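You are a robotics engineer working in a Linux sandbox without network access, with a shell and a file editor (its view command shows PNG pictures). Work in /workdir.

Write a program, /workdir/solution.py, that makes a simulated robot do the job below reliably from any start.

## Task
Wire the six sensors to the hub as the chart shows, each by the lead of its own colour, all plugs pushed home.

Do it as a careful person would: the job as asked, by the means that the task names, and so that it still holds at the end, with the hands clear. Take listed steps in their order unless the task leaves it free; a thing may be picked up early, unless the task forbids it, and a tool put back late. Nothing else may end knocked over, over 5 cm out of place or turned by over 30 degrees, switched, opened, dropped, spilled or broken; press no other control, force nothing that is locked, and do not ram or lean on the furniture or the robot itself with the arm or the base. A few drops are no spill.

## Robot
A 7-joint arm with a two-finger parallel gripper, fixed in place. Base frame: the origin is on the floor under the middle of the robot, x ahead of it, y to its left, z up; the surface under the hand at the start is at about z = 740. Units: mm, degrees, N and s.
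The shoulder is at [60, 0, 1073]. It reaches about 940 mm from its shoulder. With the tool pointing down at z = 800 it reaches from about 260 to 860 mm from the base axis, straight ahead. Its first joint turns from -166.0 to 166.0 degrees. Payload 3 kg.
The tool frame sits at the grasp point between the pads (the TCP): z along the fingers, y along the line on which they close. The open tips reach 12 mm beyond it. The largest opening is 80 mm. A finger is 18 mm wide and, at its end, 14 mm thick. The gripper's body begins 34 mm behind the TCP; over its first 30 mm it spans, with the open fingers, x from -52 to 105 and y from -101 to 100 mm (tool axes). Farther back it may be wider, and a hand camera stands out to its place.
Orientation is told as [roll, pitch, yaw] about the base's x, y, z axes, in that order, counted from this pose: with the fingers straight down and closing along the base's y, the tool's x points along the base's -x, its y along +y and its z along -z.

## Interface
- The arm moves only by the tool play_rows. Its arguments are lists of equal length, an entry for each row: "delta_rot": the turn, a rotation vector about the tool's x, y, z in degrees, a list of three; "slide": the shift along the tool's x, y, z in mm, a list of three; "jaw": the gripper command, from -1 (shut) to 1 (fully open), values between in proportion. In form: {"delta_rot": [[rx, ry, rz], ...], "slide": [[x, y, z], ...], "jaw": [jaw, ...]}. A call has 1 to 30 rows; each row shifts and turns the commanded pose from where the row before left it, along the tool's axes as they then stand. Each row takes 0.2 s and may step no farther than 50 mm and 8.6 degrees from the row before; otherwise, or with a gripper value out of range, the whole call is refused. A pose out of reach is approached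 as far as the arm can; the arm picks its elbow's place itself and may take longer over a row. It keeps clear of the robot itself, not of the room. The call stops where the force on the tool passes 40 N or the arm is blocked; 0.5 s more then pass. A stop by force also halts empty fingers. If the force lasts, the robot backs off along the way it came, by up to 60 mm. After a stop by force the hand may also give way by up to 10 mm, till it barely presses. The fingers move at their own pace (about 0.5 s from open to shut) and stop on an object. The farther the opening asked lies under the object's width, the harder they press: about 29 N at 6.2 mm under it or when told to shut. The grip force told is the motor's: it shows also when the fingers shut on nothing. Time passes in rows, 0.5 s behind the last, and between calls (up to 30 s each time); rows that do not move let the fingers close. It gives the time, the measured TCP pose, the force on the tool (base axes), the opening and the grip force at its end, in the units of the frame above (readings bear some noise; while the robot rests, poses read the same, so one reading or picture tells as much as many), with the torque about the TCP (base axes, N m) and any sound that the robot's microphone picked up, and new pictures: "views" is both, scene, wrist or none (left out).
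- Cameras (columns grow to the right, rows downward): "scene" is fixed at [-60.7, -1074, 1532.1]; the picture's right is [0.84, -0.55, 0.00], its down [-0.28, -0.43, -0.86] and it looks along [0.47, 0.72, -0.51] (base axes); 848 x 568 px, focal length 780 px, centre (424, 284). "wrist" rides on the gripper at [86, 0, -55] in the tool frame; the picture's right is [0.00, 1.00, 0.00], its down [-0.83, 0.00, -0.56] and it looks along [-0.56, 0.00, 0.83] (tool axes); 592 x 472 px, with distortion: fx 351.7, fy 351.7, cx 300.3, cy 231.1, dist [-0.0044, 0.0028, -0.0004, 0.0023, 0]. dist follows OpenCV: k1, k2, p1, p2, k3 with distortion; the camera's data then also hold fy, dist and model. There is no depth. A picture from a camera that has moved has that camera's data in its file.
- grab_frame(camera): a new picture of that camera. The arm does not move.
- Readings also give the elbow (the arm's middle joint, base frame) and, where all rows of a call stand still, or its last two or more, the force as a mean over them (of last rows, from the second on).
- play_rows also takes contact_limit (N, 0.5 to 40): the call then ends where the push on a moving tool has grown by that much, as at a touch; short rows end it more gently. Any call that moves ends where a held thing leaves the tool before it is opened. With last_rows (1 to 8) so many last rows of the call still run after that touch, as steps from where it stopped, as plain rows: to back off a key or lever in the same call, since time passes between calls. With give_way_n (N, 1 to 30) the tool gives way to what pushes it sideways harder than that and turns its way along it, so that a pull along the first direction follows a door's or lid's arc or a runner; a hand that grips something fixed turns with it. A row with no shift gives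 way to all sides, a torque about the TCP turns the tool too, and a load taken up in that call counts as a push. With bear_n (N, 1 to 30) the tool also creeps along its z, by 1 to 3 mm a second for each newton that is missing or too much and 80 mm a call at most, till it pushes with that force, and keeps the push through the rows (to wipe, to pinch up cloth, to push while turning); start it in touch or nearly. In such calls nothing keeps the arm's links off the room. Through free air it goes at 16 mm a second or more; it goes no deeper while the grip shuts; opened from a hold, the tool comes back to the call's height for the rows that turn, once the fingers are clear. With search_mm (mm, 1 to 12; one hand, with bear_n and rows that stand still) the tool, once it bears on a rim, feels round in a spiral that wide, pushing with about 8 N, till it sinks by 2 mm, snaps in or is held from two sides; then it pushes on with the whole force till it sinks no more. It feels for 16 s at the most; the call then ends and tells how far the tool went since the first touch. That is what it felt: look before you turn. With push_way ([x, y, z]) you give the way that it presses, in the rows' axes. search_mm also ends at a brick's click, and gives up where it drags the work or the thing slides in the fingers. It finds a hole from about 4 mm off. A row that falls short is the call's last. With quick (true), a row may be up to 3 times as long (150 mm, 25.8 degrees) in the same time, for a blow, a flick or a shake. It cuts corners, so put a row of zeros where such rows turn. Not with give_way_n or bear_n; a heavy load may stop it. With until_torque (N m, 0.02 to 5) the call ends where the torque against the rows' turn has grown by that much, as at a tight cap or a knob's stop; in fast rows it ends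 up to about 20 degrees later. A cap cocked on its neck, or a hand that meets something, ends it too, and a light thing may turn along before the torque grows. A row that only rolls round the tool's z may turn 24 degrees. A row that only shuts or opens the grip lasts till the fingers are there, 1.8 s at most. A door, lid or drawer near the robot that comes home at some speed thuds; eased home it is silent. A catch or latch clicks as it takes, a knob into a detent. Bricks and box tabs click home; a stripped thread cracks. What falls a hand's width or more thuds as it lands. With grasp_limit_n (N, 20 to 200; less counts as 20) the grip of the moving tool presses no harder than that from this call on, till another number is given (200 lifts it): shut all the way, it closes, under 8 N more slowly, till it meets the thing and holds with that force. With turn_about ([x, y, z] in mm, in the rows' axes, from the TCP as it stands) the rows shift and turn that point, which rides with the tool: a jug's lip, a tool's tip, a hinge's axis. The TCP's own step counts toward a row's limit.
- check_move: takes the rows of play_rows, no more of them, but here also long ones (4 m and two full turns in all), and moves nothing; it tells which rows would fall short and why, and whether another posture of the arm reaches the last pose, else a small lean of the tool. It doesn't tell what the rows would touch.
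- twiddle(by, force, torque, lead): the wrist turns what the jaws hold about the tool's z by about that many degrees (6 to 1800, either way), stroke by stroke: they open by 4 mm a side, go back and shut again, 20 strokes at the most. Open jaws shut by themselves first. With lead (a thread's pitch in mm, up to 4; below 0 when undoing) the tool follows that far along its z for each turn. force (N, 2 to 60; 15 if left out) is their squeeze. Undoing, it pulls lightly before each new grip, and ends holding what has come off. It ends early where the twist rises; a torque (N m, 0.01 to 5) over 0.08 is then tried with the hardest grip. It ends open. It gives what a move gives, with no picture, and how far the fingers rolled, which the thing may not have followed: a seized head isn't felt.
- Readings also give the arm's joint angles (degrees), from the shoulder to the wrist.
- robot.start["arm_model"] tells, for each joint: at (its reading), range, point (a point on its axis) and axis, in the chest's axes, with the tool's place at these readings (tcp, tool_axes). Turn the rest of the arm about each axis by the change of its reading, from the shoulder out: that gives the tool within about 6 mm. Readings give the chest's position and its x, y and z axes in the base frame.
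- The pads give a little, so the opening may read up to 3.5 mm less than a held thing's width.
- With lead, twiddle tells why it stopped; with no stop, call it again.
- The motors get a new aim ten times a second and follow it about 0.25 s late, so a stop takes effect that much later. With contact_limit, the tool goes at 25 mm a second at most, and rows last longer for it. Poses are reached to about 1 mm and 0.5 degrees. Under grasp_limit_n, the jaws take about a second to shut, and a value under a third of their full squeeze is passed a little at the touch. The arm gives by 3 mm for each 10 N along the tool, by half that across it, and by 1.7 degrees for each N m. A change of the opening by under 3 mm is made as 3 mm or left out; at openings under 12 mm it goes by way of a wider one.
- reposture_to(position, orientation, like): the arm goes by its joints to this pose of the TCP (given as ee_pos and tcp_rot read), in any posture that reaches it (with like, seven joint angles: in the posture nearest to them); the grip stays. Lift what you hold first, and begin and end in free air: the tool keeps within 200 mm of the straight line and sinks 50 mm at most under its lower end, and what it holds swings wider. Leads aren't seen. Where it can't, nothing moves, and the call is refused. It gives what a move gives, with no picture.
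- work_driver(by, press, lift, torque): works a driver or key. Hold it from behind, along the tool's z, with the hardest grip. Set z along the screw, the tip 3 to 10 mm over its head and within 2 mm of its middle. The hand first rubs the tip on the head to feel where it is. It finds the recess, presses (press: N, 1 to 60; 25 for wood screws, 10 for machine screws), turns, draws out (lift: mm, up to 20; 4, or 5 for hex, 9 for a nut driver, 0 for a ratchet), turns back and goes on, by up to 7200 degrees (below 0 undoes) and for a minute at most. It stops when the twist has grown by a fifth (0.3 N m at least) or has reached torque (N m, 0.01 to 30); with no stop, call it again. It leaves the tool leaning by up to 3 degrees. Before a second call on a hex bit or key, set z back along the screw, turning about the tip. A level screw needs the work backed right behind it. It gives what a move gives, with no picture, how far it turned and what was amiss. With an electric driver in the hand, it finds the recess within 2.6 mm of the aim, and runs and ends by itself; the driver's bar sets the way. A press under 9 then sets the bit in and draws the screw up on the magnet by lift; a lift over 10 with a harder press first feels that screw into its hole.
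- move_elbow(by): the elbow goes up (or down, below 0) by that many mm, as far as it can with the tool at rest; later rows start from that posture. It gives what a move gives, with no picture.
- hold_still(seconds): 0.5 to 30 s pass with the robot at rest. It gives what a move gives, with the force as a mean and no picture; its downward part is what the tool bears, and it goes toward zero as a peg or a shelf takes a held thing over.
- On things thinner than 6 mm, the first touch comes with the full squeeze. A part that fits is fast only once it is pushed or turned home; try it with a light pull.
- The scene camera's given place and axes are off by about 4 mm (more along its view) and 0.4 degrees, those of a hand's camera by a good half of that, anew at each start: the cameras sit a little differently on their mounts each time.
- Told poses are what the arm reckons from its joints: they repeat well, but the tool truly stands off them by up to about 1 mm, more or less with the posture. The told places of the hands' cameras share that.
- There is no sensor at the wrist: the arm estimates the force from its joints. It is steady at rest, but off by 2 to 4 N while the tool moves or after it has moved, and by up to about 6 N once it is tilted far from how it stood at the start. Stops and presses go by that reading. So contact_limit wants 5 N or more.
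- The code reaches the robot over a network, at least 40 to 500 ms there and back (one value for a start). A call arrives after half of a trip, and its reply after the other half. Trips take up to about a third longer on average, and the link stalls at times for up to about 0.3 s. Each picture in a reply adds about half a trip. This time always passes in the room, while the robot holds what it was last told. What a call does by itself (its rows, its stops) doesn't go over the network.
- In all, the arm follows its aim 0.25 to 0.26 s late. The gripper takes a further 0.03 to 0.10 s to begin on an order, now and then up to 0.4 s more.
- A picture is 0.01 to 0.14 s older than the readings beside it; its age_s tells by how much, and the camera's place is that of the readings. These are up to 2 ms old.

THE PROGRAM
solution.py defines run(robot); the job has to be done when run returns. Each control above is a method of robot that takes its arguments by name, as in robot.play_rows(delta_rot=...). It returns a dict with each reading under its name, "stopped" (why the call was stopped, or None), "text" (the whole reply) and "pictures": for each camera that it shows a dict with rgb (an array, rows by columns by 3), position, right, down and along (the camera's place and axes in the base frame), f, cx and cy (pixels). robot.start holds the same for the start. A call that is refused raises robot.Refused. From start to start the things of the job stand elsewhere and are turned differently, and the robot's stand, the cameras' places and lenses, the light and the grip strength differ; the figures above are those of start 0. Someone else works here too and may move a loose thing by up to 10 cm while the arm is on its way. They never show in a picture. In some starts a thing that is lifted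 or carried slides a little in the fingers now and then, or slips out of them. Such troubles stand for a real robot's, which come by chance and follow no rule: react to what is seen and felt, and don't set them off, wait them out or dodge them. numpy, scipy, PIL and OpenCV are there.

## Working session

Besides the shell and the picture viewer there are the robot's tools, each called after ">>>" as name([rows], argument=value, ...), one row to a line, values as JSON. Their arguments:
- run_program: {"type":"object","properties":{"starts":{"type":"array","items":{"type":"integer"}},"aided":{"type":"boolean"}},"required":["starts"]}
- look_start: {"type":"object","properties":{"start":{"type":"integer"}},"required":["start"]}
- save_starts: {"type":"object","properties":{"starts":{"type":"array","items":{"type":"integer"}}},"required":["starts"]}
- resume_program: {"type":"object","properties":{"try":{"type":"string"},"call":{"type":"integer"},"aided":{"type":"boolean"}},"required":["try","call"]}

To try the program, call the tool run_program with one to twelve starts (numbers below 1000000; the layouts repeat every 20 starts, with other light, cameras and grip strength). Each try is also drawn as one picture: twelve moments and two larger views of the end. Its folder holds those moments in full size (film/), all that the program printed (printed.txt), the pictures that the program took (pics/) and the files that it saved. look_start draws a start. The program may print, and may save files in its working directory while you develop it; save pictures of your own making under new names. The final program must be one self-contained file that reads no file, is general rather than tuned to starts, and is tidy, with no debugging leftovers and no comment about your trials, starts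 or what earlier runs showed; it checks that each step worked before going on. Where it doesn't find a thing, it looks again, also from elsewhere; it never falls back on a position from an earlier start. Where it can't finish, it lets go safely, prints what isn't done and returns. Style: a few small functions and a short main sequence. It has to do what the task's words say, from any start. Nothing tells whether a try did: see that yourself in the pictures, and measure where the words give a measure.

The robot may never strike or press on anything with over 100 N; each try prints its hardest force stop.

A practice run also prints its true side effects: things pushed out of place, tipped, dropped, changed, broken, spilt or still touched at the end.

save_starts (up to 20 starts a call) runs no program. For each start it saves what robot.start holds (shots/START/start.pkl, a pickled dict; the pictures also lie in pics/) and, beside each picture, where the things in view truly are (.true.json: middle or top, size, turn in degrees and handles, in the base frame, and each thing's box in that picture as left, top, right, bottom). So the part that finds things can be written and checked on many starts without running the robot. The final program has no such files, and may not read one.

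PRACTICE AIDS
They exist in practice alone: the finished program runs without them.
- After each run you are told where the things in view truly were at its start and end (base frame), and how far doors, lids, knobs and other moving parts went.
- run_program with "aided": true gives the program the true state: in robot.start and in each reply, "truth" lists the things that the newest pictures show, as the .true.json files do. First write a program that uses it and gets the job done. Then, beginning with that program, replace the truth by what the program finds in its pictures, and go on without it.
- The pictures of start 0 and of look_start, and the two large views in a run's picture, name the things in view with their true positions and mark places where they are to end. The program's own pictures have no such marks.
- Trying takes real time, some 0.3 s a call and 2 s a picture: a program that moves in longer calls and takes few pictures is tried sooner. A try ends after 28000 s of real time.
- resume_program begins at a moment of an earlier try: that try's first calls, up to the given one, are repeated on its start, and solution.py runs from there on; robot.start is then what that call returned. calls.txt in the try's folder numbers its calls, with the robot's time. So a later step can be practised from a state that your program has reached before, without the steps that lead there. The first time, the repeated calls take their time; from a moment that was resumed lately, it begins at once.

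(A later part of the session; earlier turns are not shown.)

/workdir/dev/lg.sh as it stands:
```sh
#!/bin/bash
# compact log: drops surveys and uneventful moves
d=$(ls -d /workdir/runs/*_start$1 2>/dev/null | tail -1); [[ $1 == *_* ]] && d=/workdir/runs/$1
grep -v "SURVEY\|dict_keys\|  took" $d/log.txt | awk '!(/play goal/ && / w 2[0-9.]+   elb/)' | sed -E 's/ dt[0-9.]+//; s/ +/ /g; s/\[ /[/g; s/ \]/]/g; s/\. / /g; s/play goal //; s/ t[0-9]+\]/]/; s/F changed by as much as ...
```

>>> run_program(starts=[62,61,69,76,78,65,71,73,64,70,77,66])

```text
start 62: the program ran to its end; ended at 677 s after 263 calls; force stops 1, the hardest at 40 N; side effects: none; picture: runs/016_start62/film.png
truly, at the start (base frame, mm): blue lead middle [315.0, 393.0, 743.0]; blue plug middle [403.0, 486.0, 747.0], turned -58.0 degrees; blue plug middle [437.0, 432.0, 747.0], turned -58.0 degrees; green lead middle [346.0, 511.0, 743.0]; green plug middle [442.0, 595.0, 747.0], turned -63.0 degrees; green plug middle [471.0, 538.0, 747.0], turned -63.0 degrees; red lead middle [543.0, 325.0, 743.0]; red plug middle [586.0, 446.0, 747.0], turned -34.0 degrees; red plug middle [639.0, 410.0, 747.0], turned -34.0 degrees; yellow lead middle [804.0, 23.0, 743.0]; yellow plug middle [843.0, 145.0, 747.0], turned -32.0 degrees; yellow plug middle [898.0, 110.0, 747.0], turned -32.0 degrees; white lead middle [620.0, 212.0, 744.0]; white plug middle [667.0, 332.0, 747.0], turned -35.0 degrees; white plug middle [718.0, 294.0, 747.0], turned -38.0 degrees; orange lead middle [664.0, 165.0, 744.0]
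truly, at the end (base frame, mm): blue lead middle [459.0, 476.0, 770.0]; blue plug middle [420.0, 653.0, 782.0], turned -45.0 degrees; blue plug middle [616.0, 457.0, 782.0], turned -45.0 degrees; green lead middle [497.0, 437.0, 768.0]; green plug middle [476.0, 597.0, 782.0], turned -45.0 degrees; green plug middle [670.0, 403.0, 782.0], turned -45.0 degrees; red lead middle [469.0, 433.0, 759.0]; red plug middle [533.0, 540.0, 782.0], turned -45.0 degrees; red plug middle [590.0, 483.0, 782.0], turned -45.0 degrees; yellow lead middle [662.0, 250.0, 771.0]; yellow plug middle [724.0, 349.0, 782.0], turned -46.0 degrees; yellow plug middle [780.0, 293.0, 781.0], turned -47.0 degrees; white lead middle [682.0, 272.0, 760.0]; white plug middle [643.0, 430.0, 782.0], turned -44.0 degrees; orange lead middle [735.0, 220.0, 766.0]; orange plug middle [697.0, 376.0, 782.0], turned -44.0 degrees
All six sensors are wired.

start 61: the program ran to its end; ended at 726 s after 279 calls; force stops 0; side effects: none; picture: runs/016_start61/film.png
truly, at the start (base frame, mm): blue lead middle [238.0, 359.0, 745.0]; blue plug middle [350.0, 417.0, 748.0], turned -76.0 degrees; blue plug middle [369.0, 355.0, 747.0], turned -74.0 degrees; green lead middle [268.0, 445.0, 743.0]; green plug middle [303.0, 568.0, 747.0], turned -30.0 degrees; green plug middle [358.0, 537.0, 747.0], turned -32.0 degrees; red lead middle [387.0, 307.0, 744.0]; red plug middle [451.0, 421.0, 747.0], turned -42.0 degrees; red plug middle [495.0, 372.0, 747.0], turned -45.0 degrees; yellow lead middle [754.0, -17.0, 743.0]; yellow plug middle [749.0, 111.0, 747.0], turned -12.0 degrees; yellow plug middle [811.0, 98.0, 747.0], turned -12.0 degrees; white lead middle [444.0, 254.0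, 745.0]; white plug middle [549.0, 329.0, 747.0], turned -65.0 degrees; white plug middle [571.0, 268.0, 747.0], turned -70.0 degrees; orange lead middle [576.0, 122.0, 743.0]
truly, at the end (base frame, mm): blue lead middle [377.0, 413.0, 763.0]; blue plug middle [349.0, 582.0, 782.0], turned -45.0 degrees; blue plug middle [546.0, 386.0, 782.0], turned -45.0 degrees; green lead middle [431.0, 356.0, 767.0]; green plug middle [406.0, 526.0, 782.0], turned -45.0 degrees; green plug middle [599.0, 332.0, 782.0], turned -45.0 degrees; red lead middle [406.0, 355.0, 760.0]; red plug middle [462.0, 469.0, 782.0], turned -45.0 degrees; red plug middle [519.0, 413.0, 782.0], turned -45.0 degrees; yellow lead middle [593.0, 178.0, 766.0]; yellow plug middle [653.0, 278.0, 781.0], turned -45.0 degrees; yellow plug middle [709.0, 222.0, 781.0], turned -46.0 degrees; white lead middle [594.0, 198.0, 761.0]; white plug middle [573.0, 359.0, 782.0], turned -45.0 degrees; white plug middle [766.0, 165.0, 782.0], turned -45.0 degrees; orange lead middle [654.0, 137.0, 761.0]
All six sensors are wired.

start 69: the program ran to its end; ended at 678 s after 262 calls; force stops 0; side effects: none; picture: runs/016_start69/film.png
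truly, at the start (base frame, mm): blue lead middle [301.0, 323.0, 744.0]; blue plug middle [328.0, 448.0, 747.0], turned -27.0 degrees; blue plug middle [385.0, 418.0, 747.0], turned -28.0 degrees; green lead middle [230.0, 507.0, 743.0]; green plug middle [285.0, 623.0, 747.0], turned -40.0 degrees; green plug middle [334.0, 582.0, 747.0], turned -40.0 degrees; red lead middle [381.0, 314.0, 744.0]; red plug middle [453.0, 410.0, 747.0], turned -55.0 degrees; red plug middle [503.0, 369.0, 747.0], turned -52.0 degrees; yellow lead middle [620.0, 38.0, 743.0]; yellow plug middle [691.0, 144.0, 747.0], turned -48.0 degrees; yellow plug middle [734.0, 98.0, 747.0], turned -48.0 degrees; white lead middle [468.0, 218.0, 743.0]; white plug middle [544.0, 322.0, 747.0], turned -51.0 degrees; white plug middle [584.0, 272.0, 747.0], turned -51.0 degrees; orange lead middle [525.0, 21.0, 744.0]
truly, at the end (base frame, mm): blue lead middle [350.0, 444.0, 765.0]; blue plug middle [314.0, 618.0, 782.0], turned -45.0 degrees; blue plug middle [510.0, 421.0, 782.0], turned -45.0 degrees; green lead middle [389.0, 400.0, 767.0]; green plug middle [370.0, 561.0, 782.0], turned -46.0 degrees; green plug middle [564.0, 368.0, 782.0], turned -46.0 degrees; red lead middle [372.0, 388.0, 761.0]; red plug middle [427.0, 505.0, 782.0], turned -45.0 degrees; red plug middle [483.0, 448.0, 782.0], turned -45.0 degrees; yellow lead middle [561.0, 208.0, 771.0]; yellow plug middle [618.0, 314.0, 782.0], turned -46.0 degrees; yellow plug middle [674.0, 257.0, 782.0], turned -45.0 degrees; white lead middle [560.0, 231.0, 759.0]; white plug middle [537.0, 394.0, 782.0], turned -45.0 degrees; white plug middle [730.0, 201.0, 782.0], turned -46.0 degrees; orange lead middle [619.0, 172.0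, 762.0]
All six sensors are wired.

start 76: the program ran to its end; ended at 1028 s after 349 calls; force stops 0; side effects: none; picture: runs/016_start76/film.png
truly, at the start (base frame, mm): blue lead middle [414.0, 364.0, 743.0]; blue plug middle [512.0, 446.0, 747.0], turned -64.0 degrees; blue plug middle [540.0, 388.0, 747.0], turned -64.0 degrees; green lead middle [332.0, 413.0, 745.0]; green plug middle [373.0, 521.0, 748.0], turned 167.0 degrees; green plug middle [428.0, 495.0, 747.0], turned 128.0 degrees; red lead middle [516.0, 293.0, 743.0]; red plug middle [609.0, 381.0, 747.0], turned -61.0 degrees; red plug middle [640.0, 325.0, 747.0], turned -61.0 degrees; yellow lead middle [657.0, -76.0, 742.0]; yellow plug middle [702.0, 43.0, 747.0], turned -35.0 degrees; yellow plug middle [755.0, 6.0, 747.0], turned -35.0 degrees; white lead middle [590.0, 138.0, 743.0]; white plug middle [679.0, 231.0, 747.0], turned -58.0 degrees; white plug middle [713.0, 177.0, 747.0], turned -58.0 degrees; orange lead middle [724.0, 86.0, 743.0]
truly, at the end (base frame, mm): blue lead middle [484.0, 380.0, 759.0]; blue plug middle [652.0, 351.0, 782.0], turned -45.0 degrees; green lead middle [557.0, 336.0, 765.0]; green plug middle [705.0, 297.0, 782.0], turned 134.0 degrees; green plug middle [512.0, 490.0, 782.0], turned 136.0 degrees; red lead middle [509.0, 326.0, 760.0]; red plug middle [568.0, 434.0, 782.0], turned -45.0 degrees; red plug middle [625.0, 377.0, 782.0], turned -45.0 degrees; yellow lead middle [731.0, 109.0, 768.0]; yellow plug middle [759.0, 243.0, 782.0], turned -45.0 degrees; yellow plug middle [816.0, 186.0, 782.0], turned -45.0 degrees; white lead middle [707.0, 158.0, 766.0]; white plug middle [679.0, 323.0, 782.0], turned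 -44.0 degrees; white plug middle [871.0, 130.0, 782.0], turned -48.0 degrees; orange lead middle [756.0, 103.0, 769.0]; orange plug middle [733.0, 270.0, 782.0], turned -44.0 degrees
All six sensors are wired.

start 78: the program ran to its end; ended at 1032 s after 342 calls; force stops 0; side effects: none; picture: runs/016_start78/film.png
truly, at the start (base frame, mm): blue lead middle [272.0, 334.0, 743.0]; blue plug middle [349.0, 436.0, 747.0], turned -51.0 degrees; blue plug middle [389.0, 386.0, 747.0], turned -51.0 degrees; green lead middle [144.0, 399.0, 743.0]; green plug middle [240.0, 483.0, 747.0], turned -63.0 degrees; green plug middle [269.0, 426.0, 747.0], turned -63.0 degrees; red lead middle [380.0, 248.0, 743.0]; red plug middle [430.0, 366.0, 747.0], turned -37.0 degrees; red plug middle [481.0, 328.0, 747.0], turned -37.0 degrees; yellow lead middle [601.0, -6.0, 743.0]; yellow plug middle [717.0, 47.0, 747.0], turned -80.0 degrees; yellow plug middle [728.0, -16.0, 747.0], turned -80.0 degrees; white lead middle [580.0, 140.0, 744.0]; white plug middle [587.0, 268.0, 747.0], turned -17.0 degrees; white plug middle [649.0, 249.0, 747.0], turned -19.0 degrees; orange lead middle [540.0, 108.0, 745.0]
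truly, at the end (base frame, mm): blue lead middle [374.0, 413.0, 786.0]; blue plug middle [349.0, 582.0, 782.0], turned -44.0 degrees; blue plug middle [545.0, 386.0, 782.0], turned -46.0 degrees; green lead middle [429.0, 358.0, 783.0]; green plug middle [406.0, 526.0, 782.0], turned -45.0 degrees; green plug middle [599.0, 332.0, 782.0], turned -45.0 degrees; red lead middle [392.0, 387.0, 770.0]; red plug middle [462.0, 469.0, 782.0], turned -45.0 degrees; red plug middle [519.0, 413.0, 782.0], turned -45.0 degrees; yellow lead middle [598.0, 176.0, 758.0]; yellow plug middle [653.0, 278.0, 782.0], turned -45.0 degrees; yellow plug middle [710.0, 222.0, 782.0], turned -45.0 degrees; white lead middle [595.0, 205.0, 762.0]; white plug middle [573.0, 359.0, 781.0], turned -44.0 degrees; white plug middle [766.0, 165.0, 782.0], turned -46.0 degrees; orange lead middle [664.0, 167.0, 774.0]
All six sensors are wired.

start 65: the program ran to its end; ended at 821 s after 306 calls; force stops 0; side effects: none; picture: runs/016_start65/film.png
truly, at the start (base frame, mm): blue lead middle [282.0, 434.0, 745.0]; blue plug middle [392.0, 499.0, 747.0], turned -74.0 degrees; blue plug middle [409.0, 438.0, 747.0], turned -74.0 degrees; green lead middle [310.0, 514.0, 743.0]; green plug middle [380.0, 596.0, 747.0], turned -31.0 degrees; green plug middle [434.0, 563.0, 747.0], turned -31.0 degrees; red lead middle [374.0, 431.0, 743.0]; red plug middle [480.0, 503.0, 747.0], turned -70.0 degrees; red plug middle [502.0, 443.0, 747.0], turned -70.0 degrees; yellow lead middle [674.0, 102.0, 743.0]; yellow plug middle [767.0, 190.0, 747.0], turned -61.0 degrees; yellow plug middle [798.0, 134.0, 747.0], turned -61.0 degrees; white lead middle [493.0, 377.0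, 743.0]; white plug middle [572.0, 485.0, 747.0], turned -74.0 degrees; white plug middle [590.0, 423.0, 747.0], turned -74.0 degrees; orange lead middle [620.0, 226.0, 743.0]
truly, at the end (base frame, mm): blue lead middle [412.0, 520.0, 763.0]; blue plug middle [385.0, 688.0, 782.0], turned -45.0 degrees; blue plug middle [581.0, 492.0, 782.0], turned -45.0 degrees; green lead middle [460.0, 473.0, 767.0]; green plug middle [441.0, 632.0, 782.0], turned -45.0 degrees; green plug middle [635.0, 438.0, 782.0], turned -45.0 degrees; red lead middle [452.0, 452.0, 759.0]; red plug middle [498.0, 575.0, 782.0], turned -45.0 degrees; red plug middle [554.0, 519.0, 782.0], turned -45.0 degrees; yellow lead middle [627.0, 275.0, 761.0]; yellow plug middle [689.0, 384.0, 782.0], turned -45.0 degrees; yellow plug middle [745.0, 328.0, 782.0], turned -45.0 degrees; white lead middle [645.0, 291.0, 767.0]; white plug middle [608.0, 465.0, 782.0], turned -45.0 degrees; white plug middle [802.0, 271.0, 782.0], turned -45.0 degrees; orange lead middle [690.0, 243.0, 761.0]
All six sensors are wired.

start 71: the program ran to its end; ended at 620 s after 238 calls; force stops 0; side effects: none; picture: runs/016_start71/film.png
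truly, at the start (base frame, mm): blue lead middle [420.0, 341.0, 743.0]; blue plug middle [516.0, 425.0, 747.0], turned -63.0 degrees; blue plug middle [545.0, 368.0, 747.0], turned -63.0 degrees; green lead middle [226.0, 399.0, 743.0]; green plug middle [332.0, 471.0, 747.0], turned -70.0 degrees; green plug middle [354.0, 411.0, 747.0], turned -70.0 degrees; red lead middle [509.0, 262.0, 743.0]; red plug middle [613.0, 337.0, 747.0], turned -69.0 degrees; red plug middle [636.0, 277.0, 747.0], turned -69.0 degrees; yellow lead middle [651.0, -68.0, 742.0]; yellow plug middle [704.0, 47.0, 747.0], turned -39.0 degrees; yellow plug middle [755.0, 8.0, 748.0], turned -40.0 degrees; white lead middle [571.0, 140.0, 743.0]; white plug middle [677.0, 212.0, 747.0], turned -70.0 degrees; white plug middle [699.0, 151.0, 747.0], turned -70.0 degrees; orange lead middle [768.0, 11.0, 743.0]
truly, at the end (base frame, mm): blue lead middle [483.0, 378.0, 763.0]; blue plug middle [455.0, 547.0, 782.0], turned -45.0 degrees; blue plug middle [652.0, 351.0, 782.0], turned -45.0 degrees; green lead middle [536.0, 322.0, 767.0]; green plug middle [512.0, 491.0, 782.0], turned -45.0 degrees; green plug middle [706.0, 297.0, 782.0], turned -45.0 degrees; red lead middle [510.0, 321.0, 760.0]; red plug middle [568.0, 434.0, 782.0], turned -45.0 degrees; red plug middle [625.0, 377.0, 782.0], turned -45.0 degrees; yellow lead middle [713.0, 120.0, 760.0]; yellow plug middle [759.0, 243.0, 782.0], turned -45.0 degrees; yellow plug middle [816.0, 186.0, 782.0], turned -44.0 degrees; white lead middle [704.0, 156.0, 762.0]; white plug middle [679.0, 324.0, 782.0], turned -45.0 degrees; white plug middle [872.0, 130.0, 782.0], turned -45.0 degrees; orange lead middle [762.0, 100.0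, 761.0]
All six sensors are wired.

start 73: the program ran to its end; ended at 1149 s after 381 calls; force stops 0; side effects: none; picture: runs/016_start73/film.png
truly, at the start (base frame, mm): blue lead middle [343.0, 435.0, 743.0]; blue plug middle [448.0, 508.0, 747.0], turned -70.0 degrees; blue plug middle [470.0, 447.0, 747.0], turned -70.0 degrees; green lead middle [209.0, 523.0, 743.0]; green plug middle [310.0, 603.0, 747.0], turned -66.0 degrees; green plug middle [336.0, 544.0, 747.0], turned -66.0 degrees; red lead middle [563.0, 284.0, 744.0]; red plug middle [549.0, 409.0, 747.0], turned -5.0 degrees; red plug middle [612.0, 404.0, 747.0], turned -10.0 degrees; yellow lead middle [708.0, 11.0, 743.0]; yellow plug middle [744.0, 133.0, 747.0], turned -31.0 degrees; yellow plug middle [799.0, 101.0, 747.0], turned -31.0 degrees; white lead middle [560.0, 225.0, 743.0]; white plug middle [637.0, 336.0, 748.0], turned -49.0 degrees; white plug middle [663.0, 285.0, 747.0], turned -43.0 degrees; orange lead middle [663.0, 187.0, 743.0]
truly, at the end (base frame, mm): blue lead middle [457.0, 480.0, 766.0]; blue plug middle [420.0, 653.0, 782.0], turned -44.0 degrees; blue plug middle [616.0, 457.0, 782.0], turned -45.0 degrees; green lead middle [497.0, 437.0, 772.0]; green plug middle [476.0, 597.0, 782.0], turned -45.0 degrees; green plug middle [670.0, 403.0, 782.0], turned -45.0 degrees; red lead middle [477.0, 426.0, 759.0]; red plug middle [533.0, 540.0, 782.0], turned -45.0 degrees; red plug middle [590.0, 483.0, 782.0], turned -45.0 degrees; yellow lead middle [683.0, 236.0, 764.0]; yellow plug middle [724.0, 349.0, 782.0], turned -46.0 degrees; yellow plug middle [781.0, 292.0, 782.0], turned -45.0 degrees; white lead middle [665.0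, 273.0, 764.0]; white plug middle [643.0, 430.0, 782.0], turned -44.0 degrees; white plug middle [837.0, 236.0, 782.0], turned -45.0 degrees; orange lead middle [718.0, 220.0, 764.0]
Trying again: the green plug sits askew in the fingers.
Trying again: the yellow plug sits askew in the fingers.
All six sensors are wired.

start 64: the program ran to its end; ended at 689 s after 234 calls; force stops 0; side effects: none; picture: runs/016_start64/film.png
truly, at the start (base frame, mm): blue lead middle [309.0, 348.0, 743.0]; blue plug middle [399.0, 439.0, 747.0], turned -59.0 degrees; blue plug middle [432.0, 384.0, 747.0], turned -59.0 degrees; green lead middle [230.0, 476.0, 743.0]; green plug middle [339.0, 543.0, 747.0], turned -73.0 degrees; green plug middle [358.0, 482.0, 747.0], turned -73.0 degrees; red lead middle [482.0, 219.0, 743.0]; red plug middle [513.0, 343.0, 747.0], turned -28.0 degrees; red plug middle [569.0, 313.0, 747.0], turned -28.0 degrees; yellow lead middle [614.0, -99.0, 742.0]; yellow plug middle [685.0, 8.0, 748.0], turned -48.0 degrees; yellow plug middle [727.0, -40.0, 747.0], turned -48.0 degrees; white lead middle [577.0, 81.0, 743.0]; white plug middle [590.0, 209.0, 747.0], turned -20.0 degrees; white plug middle [650.0, 187.0, 747.0], turned -20.0 degrees; orange lead middle [703.0, 24.0, 743.0]
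truly, at the end (base frame, mm): blue lead middle [413.0, 376.0, 766.0]; blue plug middle [384.0, 547.0, 782.0], turned -45.0 degrees; blue plug middle [581.0, 351.0, 782.0], turned -45.0 degrees; green lead middle [492.0, 346.0, 776.0]; green plug middle [441.0, 490.0, 782.0], turned -45.0 degrees; green plug middle [635.0, 297.0, 782.0], turned -45.0 degrees; red lead middle [441.0, 319.0, 759.0]; red plug middle [498.0, 434.0, 782.0], turned -45.0 degrees; red plug middle [554.0, 377.0, 782.0], turned -45.0 degrees; yellow lead middle [616.0, 181.0, 766.0]; yellow plug middle [689.0, 243.0, 782.0], turned -44.0 degrees; yellow plug middle [745.0, 187.0, 782.0], turned -46.0 degrees; white lead middle [634.0, 157.0, 758.0]; white plug middle [608.0, 324.0, 782.0], turned -45.0 degrees; white plug middle [802.0, 130.0, 782.0], turned -45.0 degrees; orange lead middle [690.0, 101.0, 761.0]
All six sensors are wired.

start 70: the program ran to its end; ended at 720 s after 278 calls; force stops 0; side effects: none; picture: runs/016_start70/film.png
truly, at the start (base frame, mm): blue lead middle [344.0, 289.0, 743.0]; blue plug middle [414.0, 396.0, 747.0], turned -48.0 degrees; blue plug middle [457.0, 348.0, 747.0], turned -48.0 degrees; green lead middle [271.0, 481.0, 743.0]; green plug middle [382.0, 544.0, 747.0], turned -75.0 degrees; green plug middle [399.0, 483.0, 747.0], turned -75.0 degrees; red lead middle [439.0, 164.0, 744.0]; red plug middle [488.0, 283.0, 747.0], turned -38.0 degrees; red plug middle [540.0, 242.0, 747.0], turned -39.0 degrees; yellow lead middle [752.0, -78.0, 743.0]; yellow plug middle [788.0, 45.0, 747.0], turned -31.0 degrees; yellow plug middle [843.0, 12.0, 747.0], turned -31.0 degrees; white lead middle [522.0, 206.0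, 743.0]; white plug middle [612.0, 302.0, 747.0], turned -58.0 degrees; white plug middle [641.0, 244.0, 747.0], turned -54.0 degrees; orange lead middle [606.0, 26.0, 743.0]
truly, at the end (base frame, mm): blue lead middle [414.0, 379.0, 762.0]; blue plug middle [385.0, 547.0, 782.0], turned -45.0 degrees; blue plug middle [581.0, 351.0, 782.0], turned -45.0 degrees; green lead middle [465.0, 322.0, 766.0]; green plug middle [441.0, 490.0, 782.0], turned -45.0 degrees; green plug middle [634.0, 297.0, 781.0], turned -46.0 degrees; red lead middle [443.0, 318.0, 759.0]; red plug middle [498.0, 434.0, 782.0], turned -45.0 degrees; red plug middle [554.0, 377.0, 782.0], turned -45.0 degrees; yellow lead middle [622.0, 153.0, 766.0]; yellow plug middle [689.0, 243.0, 782.0], turned -45.0 degrees; yellow plug middle [745.0, 187.0, 782.0], turned -46.0 degrees; white lead middle [641.0, 149.0, 760.0]; white plug middle [608.0, 323.0, 781.0], turned -43.0 degrees; white plug middle [802.0, 130.0, 782.0], turned -45.0 degrees; orange lead middle [687.0, 116.0, 765.0]
All six sensors are wired.

start 77: the program ran to its end; ended at 1141 s after 421 calls; force stops 0; side effects: none; picture: runs/016_start77/film.png
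truly, at the start (base frame, mm): blue lead middle [397.0, 326.0, 743.0]; blue plug middle [439.0, 447.0, 747.0], turned -34.0 degrees; blue plug middle [492.0, 411.0, 747.0], turned -34.0 degrees; green lead middle [174.0, 393.0, 743.0]; green plug middle [295.0, 436.0, 747.0], turned -85.0 degrees; green plug middle [301.0, 372.0, 747.0], turned -85.0 degrees; red lead middle [458.0, 144.0, 748.0]; red plug middle [503.0, 267.0, 748.0], turned -27.0 degrees; red plug middle [543.0, 232.0, 749.0], turned -34.0 degrees; yellow lead middle [588.0, -90.0, 741.0]; yellow plug middle [629.0, 31.0, 747.0], turned -34.0 degrees; yellow plug middle [682.0, -4.0, 747.0], turned -34.0 degrees; white lead middle [518.0, 220.0, 744.0]; white plug middle [588.0, 330.0, 747.0], turned -46.0 degrees; white plug middle [628.0, 281.0, 747.0], turned -50.0 degrees; orange lead middle [534.0, 151.0, 744.0]
truly, at the end (base frame, mm): blue lead middle [412.0, 379.0, 760.0]; blue plug middle [385.0, 547.0, 782.0], turned -44.0 degrees; blue plug middle [581.0, 351.0, 782.0], turned -46.0 degrees; green lead middle [466.0, 321.0, 767.0]; green plug middle [441.0, 490.0, 782.0], turned -45.0 degrees; green plug middle [634.0, 297.0, 783.0], turned -46.0 degrees; red lead middle [443.0, 325.0, 763.0]; red plug middle [554.0, 377.0, 783.0], turned -45.0 degrees; red plug middle [497.0, 434.0, 783.0], turned 135.0 degrees; yellow lead middle [637.0, 123.0, 764.0]; yellow plug middle [688.0, 243.0, 783.0], turned -44.0 degrees; yellow plug middle [745.0, 186.0, 782.0], turned -44.0 degrees; white lead middle [635.0, 154.0, 761.0]; white plug middle [608.0, 324.0, 782.0], turned -45.0 degrees; white plug middle [802.0, 130.0, 782.0], turned -45.0 degrees; orange lead middle [686.0, 106.0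, 761.0]
Trying again: the red plug sits askew in the fingers.
Trying again: the red plug was not caught squarely.
Trying again: the red plug is not where it was seen.
All six sensors are wired.

start 66: the program ran to its end; ended at 980 s after 334 calls; force stops 0; side effects: none; picture: runs/016_start66/film.png
truly, at the start (base frame, mm): blue lead middle [257.0, 280.0, 744.0]; blue plug middle [328.0, 388.0, 747.0], turned -45.0 degrees; blue plug middle [370.0, 338.0, 747.0], turned -48.0 degrees; green lead middle [269.0, 362.0, 746.0]; green plug middle [337.0, 469.0, 748.0], turned -44.0 degrees; green plug middle [385.0, 424.0, 748.0], turned -48.0 degrees; red lead middle [337.0, 399.0, 743.0]; red plug middle [450.0, 459.0, 747.0], turned -77.0 degrees; red plug middle [466.0, 397.0, 747.0], turned -76.0 degrees; yellow lead middle [666.0, -69.0, 743.0]; yellow plug middle [723.0, 45.0, 747.0], turned -41.0 degrees; yellow plug middle [771.0, 3.0, 747.0], turned -41.0 degrees; white lead middle [469.0, 135.0, 743.0]; white plug middle [498.0, 260.0, 747.0], turned -27.0 degrees; white plug middle [555.0, 230.0, 747.0], turned -27.0 degrees; orange lead middle [625.0, 101.0, 743.0]
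truly, at the end (base frame, mm): blue lead middle [374.0, 416.0, 763.0]; blue plug middle [545.0, 386.0, 782.0], turned -46.0 degrees; green lead middle [430.0, 357.0, 762.0]; green plug middle [406.0, 526.0, 781.0], turned -45.0 degrees; green plug middle [598.0, 333.0, 782.0], turned -48.0 degrees; red lead middle [391.0, 394.0, 765.0]; red plug middle [462.0, 469.0, 782.0], turned -45.0 degrees; red plug middle [519.0, 413.0, 782.0], turned -45.0 degrees; yellow lead middle [580.0, 210.0, 766.0]; yellow plug middle [653.0, 278.0, 781.0], turned -45.0 degrees; yellow plug middle [710.0, 222.0, 782.0], turned -45.0 degrees; white lead middle [598.0, 191.0, 761.0]; white plug middle [573.0, 359.0, 782.0], turned -45.0 degrees; white plug middle [766.0, 165.0, 782.0], turned -45.0 degrees; orange lead middle [655.0, 137.0, 760.0]; orange plug middle [626.0, 305.0, 782.0], turned -45.0 degrees
Trying again: the white plug has moved.
All six sensors are wired.
```

```bash
cd /workdir && cp -r src v/src_016 && cat > dev/sum.sh <<'EOF'
#!/bin/bash
cd /workdir
for d in runs/$1_start*; do echo "${d##*start}: shifts $(grep -c LAID $d/log.txt) search $(grep -c SEARCH $d/log.txt) pops $(grep -o pop $d/log.txt | wc -l) thuds $(grep -o thud $d/log.txt | wc -l) afresh $(grep -c AFRESH $d/log.txt) regrip $(grep -c SEATED-GRIP $d/log.txt) untw $(grep -c UNTWIST $d/log.txt) | $(grep SEATS $d/log.txt | tail -1 | sed -E 's/.*SEATS v[0-9]+ //; s/[a-z]-?[0-9]+://g')"; done
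EOF
chmod +x dev/sum.sh; dev/sum.sh 016; python3 dev/t14.py 016; grep -H "pop\|thud\|passed\|blocked" runs/016_*/log.txt | sed -E 's/ +/ /g; s/runs.016_start//; s/.log.txt//' | cut -c1-200
```

```text
61: shifts 3 search 2 pops 0 thuds 0 afresh 0 regrip 0 untw 0 | -1.5 -1.1 -0.5 -1.1 -1.5 -1.5 -1.6 -1.6 -1.7 -1.5 -1.4 -1.2
62: shifts 1 search 2 pops 0 thuds 0 afresh 0 regrip 0 untw 0 | -0.7 -0.6 0.0 -0.8 -0.8 -0.9 -0.7 -0.8 -0.7 -0.7 -0.7 -0.7
64: shifts 0 search 1 pops 0 thuds 0 afresh 0 regrip 0 untw 0 | -0.0 -0.2 -0.3 -0.0 -0.4 -0.5 -0.2 -0.1 -0.7 -0.6 -0.5 -0.5
65: shifts 5 search 2 pops 0 thuds 0 afresh 0 regrip 0 untw 0 | -0.4 -0.4 -0.6 -0.6 -0.4 -0.5 -0.5 -0.4 -0.7 -0.8 -0.9 -0.9
66: shifts 4 search 0 pops 0 thuds 0 afresh 0 regrip 2 untw 1 | -0.7 -1.2 -0.2 0.2 -0.7 -0.3 -0.5 -0.3 -0.6 -0.8 0.1 -0.3
69: shifts 2 search 1 pops 0 thuds 0 afresh 0 regrip 0 untw 0 | -0.8 -0.4 -0.8 -0.7 -0.5 -0.6 -0.5 -0.5 -0.6 -0.7 -0.2 -0.5
70: shifts 3 search 2 pops 0 thuds 0 afresh 0 regrip 0 untw 0 | -0.2 -0.1 0.0 -0.2 -0.4 0.1 0.3 -0.3 0.1 0.2 0.1 -0.3
71: shifts 0 search 3 pops 0 thuds 0 afresh 0 regrip 0 untw 0 | 0.9 0.6 -0.1 -0.1 0.1 -0.1 -0.4 -0.3 -0.0 -0.1 -0.4 -0.4
73: shifts 6 search 3 pops 1 thuds 0 afresh 0 regrip 0 untw 0 | -0.1 -0.2 -0.3 -0.4 -0.3 -0.5 -0.2 -0.4 -0.7 -0.6 -0.4 -0.5
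76: shifts 6 search 2 pops 1 thuds 0 afresh 1 regrip 1 untw 0 | 0.1 -0.1(q0.77) -0.4 -0.3 0.0 0.1 -0.0 -0.1 -0.2 -0.1 -0.0 0.1
77: shifts 6 search 3 pops 1 thuds 0 afresh 1 regrip 5 untw 0 | 2.9 2.6 2.1 1.7 1.8 1.6 2.1 2.1 1.5 1.3 1.5 1.5
78: shifts 6 search 1 pops 1 thuds 0 afresh 0 regrip 0 untw 0 | -0.9 -1.1 -1.0 -0.9 -1.0 -1.0 -0.6 -1.0 -1.0 -1.1 -0.9 -0.9
0 25 3 next plug grip 3 home 3 pop 0 moved [54, 67, 87] w>4 3
25 50 9 next plug grip 7 home 8 pop 0 moved [43, 46, 49, 64, 65, 90, 98, 144, 146] w>4 0
50 75 10 next plug grip 8 home 8 pop 0 moved [13, 56, 60, 60, 62, 68, 120, 161, 161, 183] w>4 0
75 105 6 next plug grip 5 home 5 pop 0 moved [34, 72, 94, 95, 104, 105] w>4 0
105 300 11 next plug grip 6 home 5 pop 1 moved [23, 30, 43, 47, 61, 69, 82, 87, 90, 108, 148] w>4 0
cost 0 2 93 home 91 pop 0 ['te plug has moved.', 'ew in the fingers.']
cost 2 5 26 home 26 pop 0 []
cost 5 10 20 home 20 pop 0 []
cost 10 15 6 home 6 pop 0 []
cost 15 20 4 home 3 pop 1 ['ew in the fingers.']
cost 20 300 1 home 0 pop 0 ['ew in the fingers.']
62:[208 t551] play goal [ -14.8 -175.6 49.1 -0. 25. 0. ] off [-9.5 -0.1 -0.8 0.3 -1.3 0.4] F [-5.4 2. 4.1] w 13.3 row 11: F passed its limit at 40 N (the read elb 1173 
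73:[92 t278] play goal [-118.2 85.6 78. -1.7 15.8 0. ] off [ 0.2 -0.5 0.2 0. -0. 0. ] F [-1.1 -0.4 -0.6] w 13.9 pop elb 1284 
76:[270 t793] play goal [-46.1 94.8 46.2 -0.1 19.1 0.1] off [ 0.2 -0.4 0.2 -0.1 0. 0.1] F [-0.6 -0.4 1.1] w 14.1 pop elb 1232 
77:[304 t840] play goal [-46.5 175.1 45.7 -0. 18.9 0. ] off [-0.1 0.1 0.2 -0. -0. 0. ] F [2.8 0.3 2.4] w 14.0 pop elb 1241 [-82.3, -48.4, 132.5, 120.9, 86.8, 26.5, -59.4]
78:[193 t571] play goal [-183.8 -44. 78. -42.2 6. 0. ] off [ 30.7 -105.2 0.9 -11.8 0.3 -0.1] F [-1.2 1.9 -0.9] w 3.8 row 5: F changed by as much as was asked; th pop elb 1309 
```

```bash
cd /workdir && grep -h "\] rig" runs/016_*/log.txt | sed -E 's/ +/ /g'; dev/lg.sh 77 200 | grep "SEATS\|>>\|SEATED\|AFRESH\|snap" | sed -E 's/ elb.*//' | cut -c1-170
```

```text
[7 t19] rig [598.1 356.2 740. ] 45.0 mount [-0.2 0.4 1.5 0. 0.2 -0. ]
[7 t20] rig [667.1 427.6 740.5] 45.0 mount [-0.8 0.5 -0.5 0.1 -0.3 0. ]
[7 t22] rig [632.9 322.3 741. ] 45.05 mount [-1.9 0.3 2.1 -0.2 0.1 0.1]
[7 t19] rig [633.3 463.5 740.6] 45.03 mount [-2. -1.2 -2.3 0. -0.1 -0.1]
[7 t22] rig [598.2 356.4 741.1] 44.97 mount [-0.9 -1. 0.8 0. 0.1 0.1]
[7 t19] rig [562.3 392.5 739.8] 44.96 mount [-3.2 -1.3 5.6 0.1 0. 0. ]
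[7 t19] rig [632.5 321. 740.4] 45.02 mount [ 0.9 -1.3 -0.2 -0.1 -0. -0.2]
[7 t20] rig [704.4 322. 740.9] 45.06 mount [-0.1 0.9 -4.4 -0.1 0.1 -0.1]
[7 t22] rig [668.9 427.7 740.4] 44.98 mount [-0.4 -1.6 -1.3 0.1 -0.2 -0.2]
[7 t20] rig [704. 322.4 741. ] 45.02 mount [1. 0.1 6.7 0.1 0. 0.3]
[7 t20] rig [633.2 320.7 742.3] 45.04 mount [-0.1 -1.4 -1.6 -0.1 0.3 0.1]
[7 t22] rig [597.2 356.2 740.4] 45.0 mount [ 1.7 0.6 2.6 0.1 -0.1 -0.2]
[23] [-12.9 335.3 50.7 0 17.6 0.] off [-6.4 0.7 0.3 0.1 -0.4 -0.2] F [-24.1 0.5 6.9] w 14.0 snap
[41] [-15.7 -334.4 51.2 0 15.7 0.] off [-6.3 -0.5 0.7 0.3 -0.3 0.4] F [-21.3 7.7 7.4] w 13.7 snap
[73] [-16.3 19.6 51.2 0 19 0.] off [-6.6 -0.2 -0.4 0.1 -0.7 -0.3] F [-21.5 2.4 5.5] w 13.7 snap
[128] >> the red plug sits askew in the fingers.
[134] SEATS v69 o-335:2.8 w19:2.0 b335:1.1
[137] SEATED-GRIP white 19.0
[144] SEATED-GRIP orange -335.0
[177] [-19.2 57.7 52.6 0 17.2 0.] off [-7.3 -0.5 -1.5 -0 -0.6 0.1] F [-25.4 3.2 -0.3] w 13.7 snap
[192] >> the red plug was not caught squarely.
[198] SEATS v97 o-335:-0.0 w19:-0.1 b57:-0.4 b335:-0.4
[213] [-16.1 255 52.3 -0 18 0.] off [-6.8 0.4 -1.7 -0.1 -0.7 0.1] F [-24.5 -0.7 -0.7] w 13.3 snap
[245] [-16 175.6 50.6 0 17.3 0.] off [-6.2 -0.2 -0.2 -0.1 -0.6 0.1] F [-21.8 0.2 7.3] w 13.7 snap
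[255] >> the red plug is not where it was seen.
[261] SEATS v132 o-335:0.1 w19:-0.3 b57:-0.6 r175:-0.3 g255:-1.0 b335:-0.8
[276] [-13.6 -56.7 48.4 0 17 0.] off [-7.2 -0.5 0.5 0.1 -0.4 0.] F [-26.2 3.6 4.9] w 14.0 snap
[294] [-15.2 -254.4 50.2 0 18.6 0.] off [-7.9 -0 -2.1 0.3 -0.7 0.1] F [-23.4 7.3 1.4] w 14.0 snap
[300] AFRESH red 95
[303] SEATED-GRIP red 175.0
[314] [-14 175.5 48.3 0 15.1 0.] off [-7.2 -0.4 -0.8 -0.1 -0.5 0.2] F [-26.4 1.4 5.6] w 14.0 snap
[323] SEATS v158 o-335:3.3 w-255:2.8 o-57:1.9 w19:2.0 b57:1.8 r175:1.1 g255:1.3 b335:1.5
[326] SEATED-GRIP white -255.0
[333] SEATED-GRIP orange -335.0
[352] [-15.3 95.3 53.6 0 15.2 0.] off [-6.4 -0.3 -1 0.2 -0.9 0.2] F [-21.9 0.3 2.5] w 13.7 snap
[372] [-16.7 -18.2 53.1 -0 17.9 0.] off [-5.9 -0.5 -1.9 -0.1 -0.9 0.3] F [-17.2 2.8 0.2] w 13.7 snap
[390] [-15.6 -174.4 52 0 17.5 0.] off [-6.1 -0.6 -0.4 0 -0.5 0.2] F [-16.4 3.4 2.6] w 13.7 snap
[409] [-31.4 -94.5 51.6 0 18.9 0.] off [9.2 -0.7 -1.6 1.7 1.4 -1.] F [-2.4 -1.1 1.6] w 13.7 row 3: it sank and bears again, or is held from two sides; the c snap
[419] SEATS v196 o-335:2.9 w-255:2.6 y-175:2.1 y-95:1.7 o-57:1.8 g-19:1.6 w19:2.1 b57:2.1 r95:1.5 r175:1.3 g255:1.5 b335:1.5
[419] >> All six sensors are wired.
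```

```bash
cd /workdir && for s in 73 77 45; do dev/lg.sh $s 150 | grep -v "^\[[0-9]*\] \[" | grep -B3 "askew" ; done; dev/lg.sh 66 150 | grep -v "^\[[0-9]*\] \[" | grep -B3 -A8 "has moved"
```

```text
[244] held v118 green[-45.6 -17.9 36.5] h-0.0 p9.9 q0.63 exp d [-0 -0.3 0.5] h-0.0 p0.2 w 13.5
[244] spot [-170 21.9] 0
[249] LAID green [-109.8 22 117.9 0 12.5 0.1]
[249] >> the green plug sits askew in the fingers.
--
[345] held v164 yellow[-46.3 -174.2 36.] h-0.1 p20.1 q0.52 exp d [0 0.3 6.3] h-0.1 p-0.0 w 13.8
[345] spot [-70 -134.4] 0
[349] LAID yellow [-70.1 -134 117.8 -0 24 -0.1]
[349] >> the yellow plug sits askew in the fingers.
[124] held v63 red[-44.3 96 39.8] h0.1 p2.6 q0.64 exp d [-0 0.3 4.] h0.1 p0.4 w 13.7
[124] spot [-80 106.2] 0
[128] LAID red [-70 106.3 118 0.1 15 0.1]
[128] >> the red plug sits askew in the fingers.
[110] held v51 yellow[-46.6 -174.7 40.8] h-0.1 p-0.1 q0.43 exp d [0 -0.3 3.8] h-0.1 p-0.1 w 13.3
[110] spot [-80 -184.2] 0
[114] LAID yellow [-94.2 -183.7 102.4 -0.1 14.5 -0.]
[114] >> the yellow plug sits askew in the fingers.
[71] JOB white[-125.4 -95.4 7.4] h-40.8 p0.0 q0.95 -> -255
[74] site v38 white[-127.9 -101.6 5.3] h-50.4 p9.9 q0.71 29 4617 36
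[74] grip cost0.3 [-134.6 -93.6 16.3 -50.4 28.9 0.] 28 True [0 0 2.]
[77] >> the white plug has moved.
[83] SEATS v47 o-335:0.8 w19:-0.3 b57:-0.1
[86] JOB white[-132.2 -102.4 7.4] h-46.3 p-0.1 q0.94 -> -255
[89] site v51 white[-131.7 -102.2 7.2] h-46.0 p-1.8 q0.96 28 5559 36
[89] grip cost6.0 [-136.3 -97.5 15.5 -46 17.2 0.] 28 True [0 0 2.]
[95] held v55 white[-46.9 -255.6 43.1] h0.0 p2.3 q0.54 exp d [0 0.6 -0.4] h0.0 p0.1 w 13.7
[101] HOME white -255
[104] JOB red[-65.5 121.2 7.4] h-30.8 p-0.1 q0.98 -> 95
[107] site v59 red[-64.8 121.1 7.3] h-30.6 p-1.1 q0.97 29 8132 81
```

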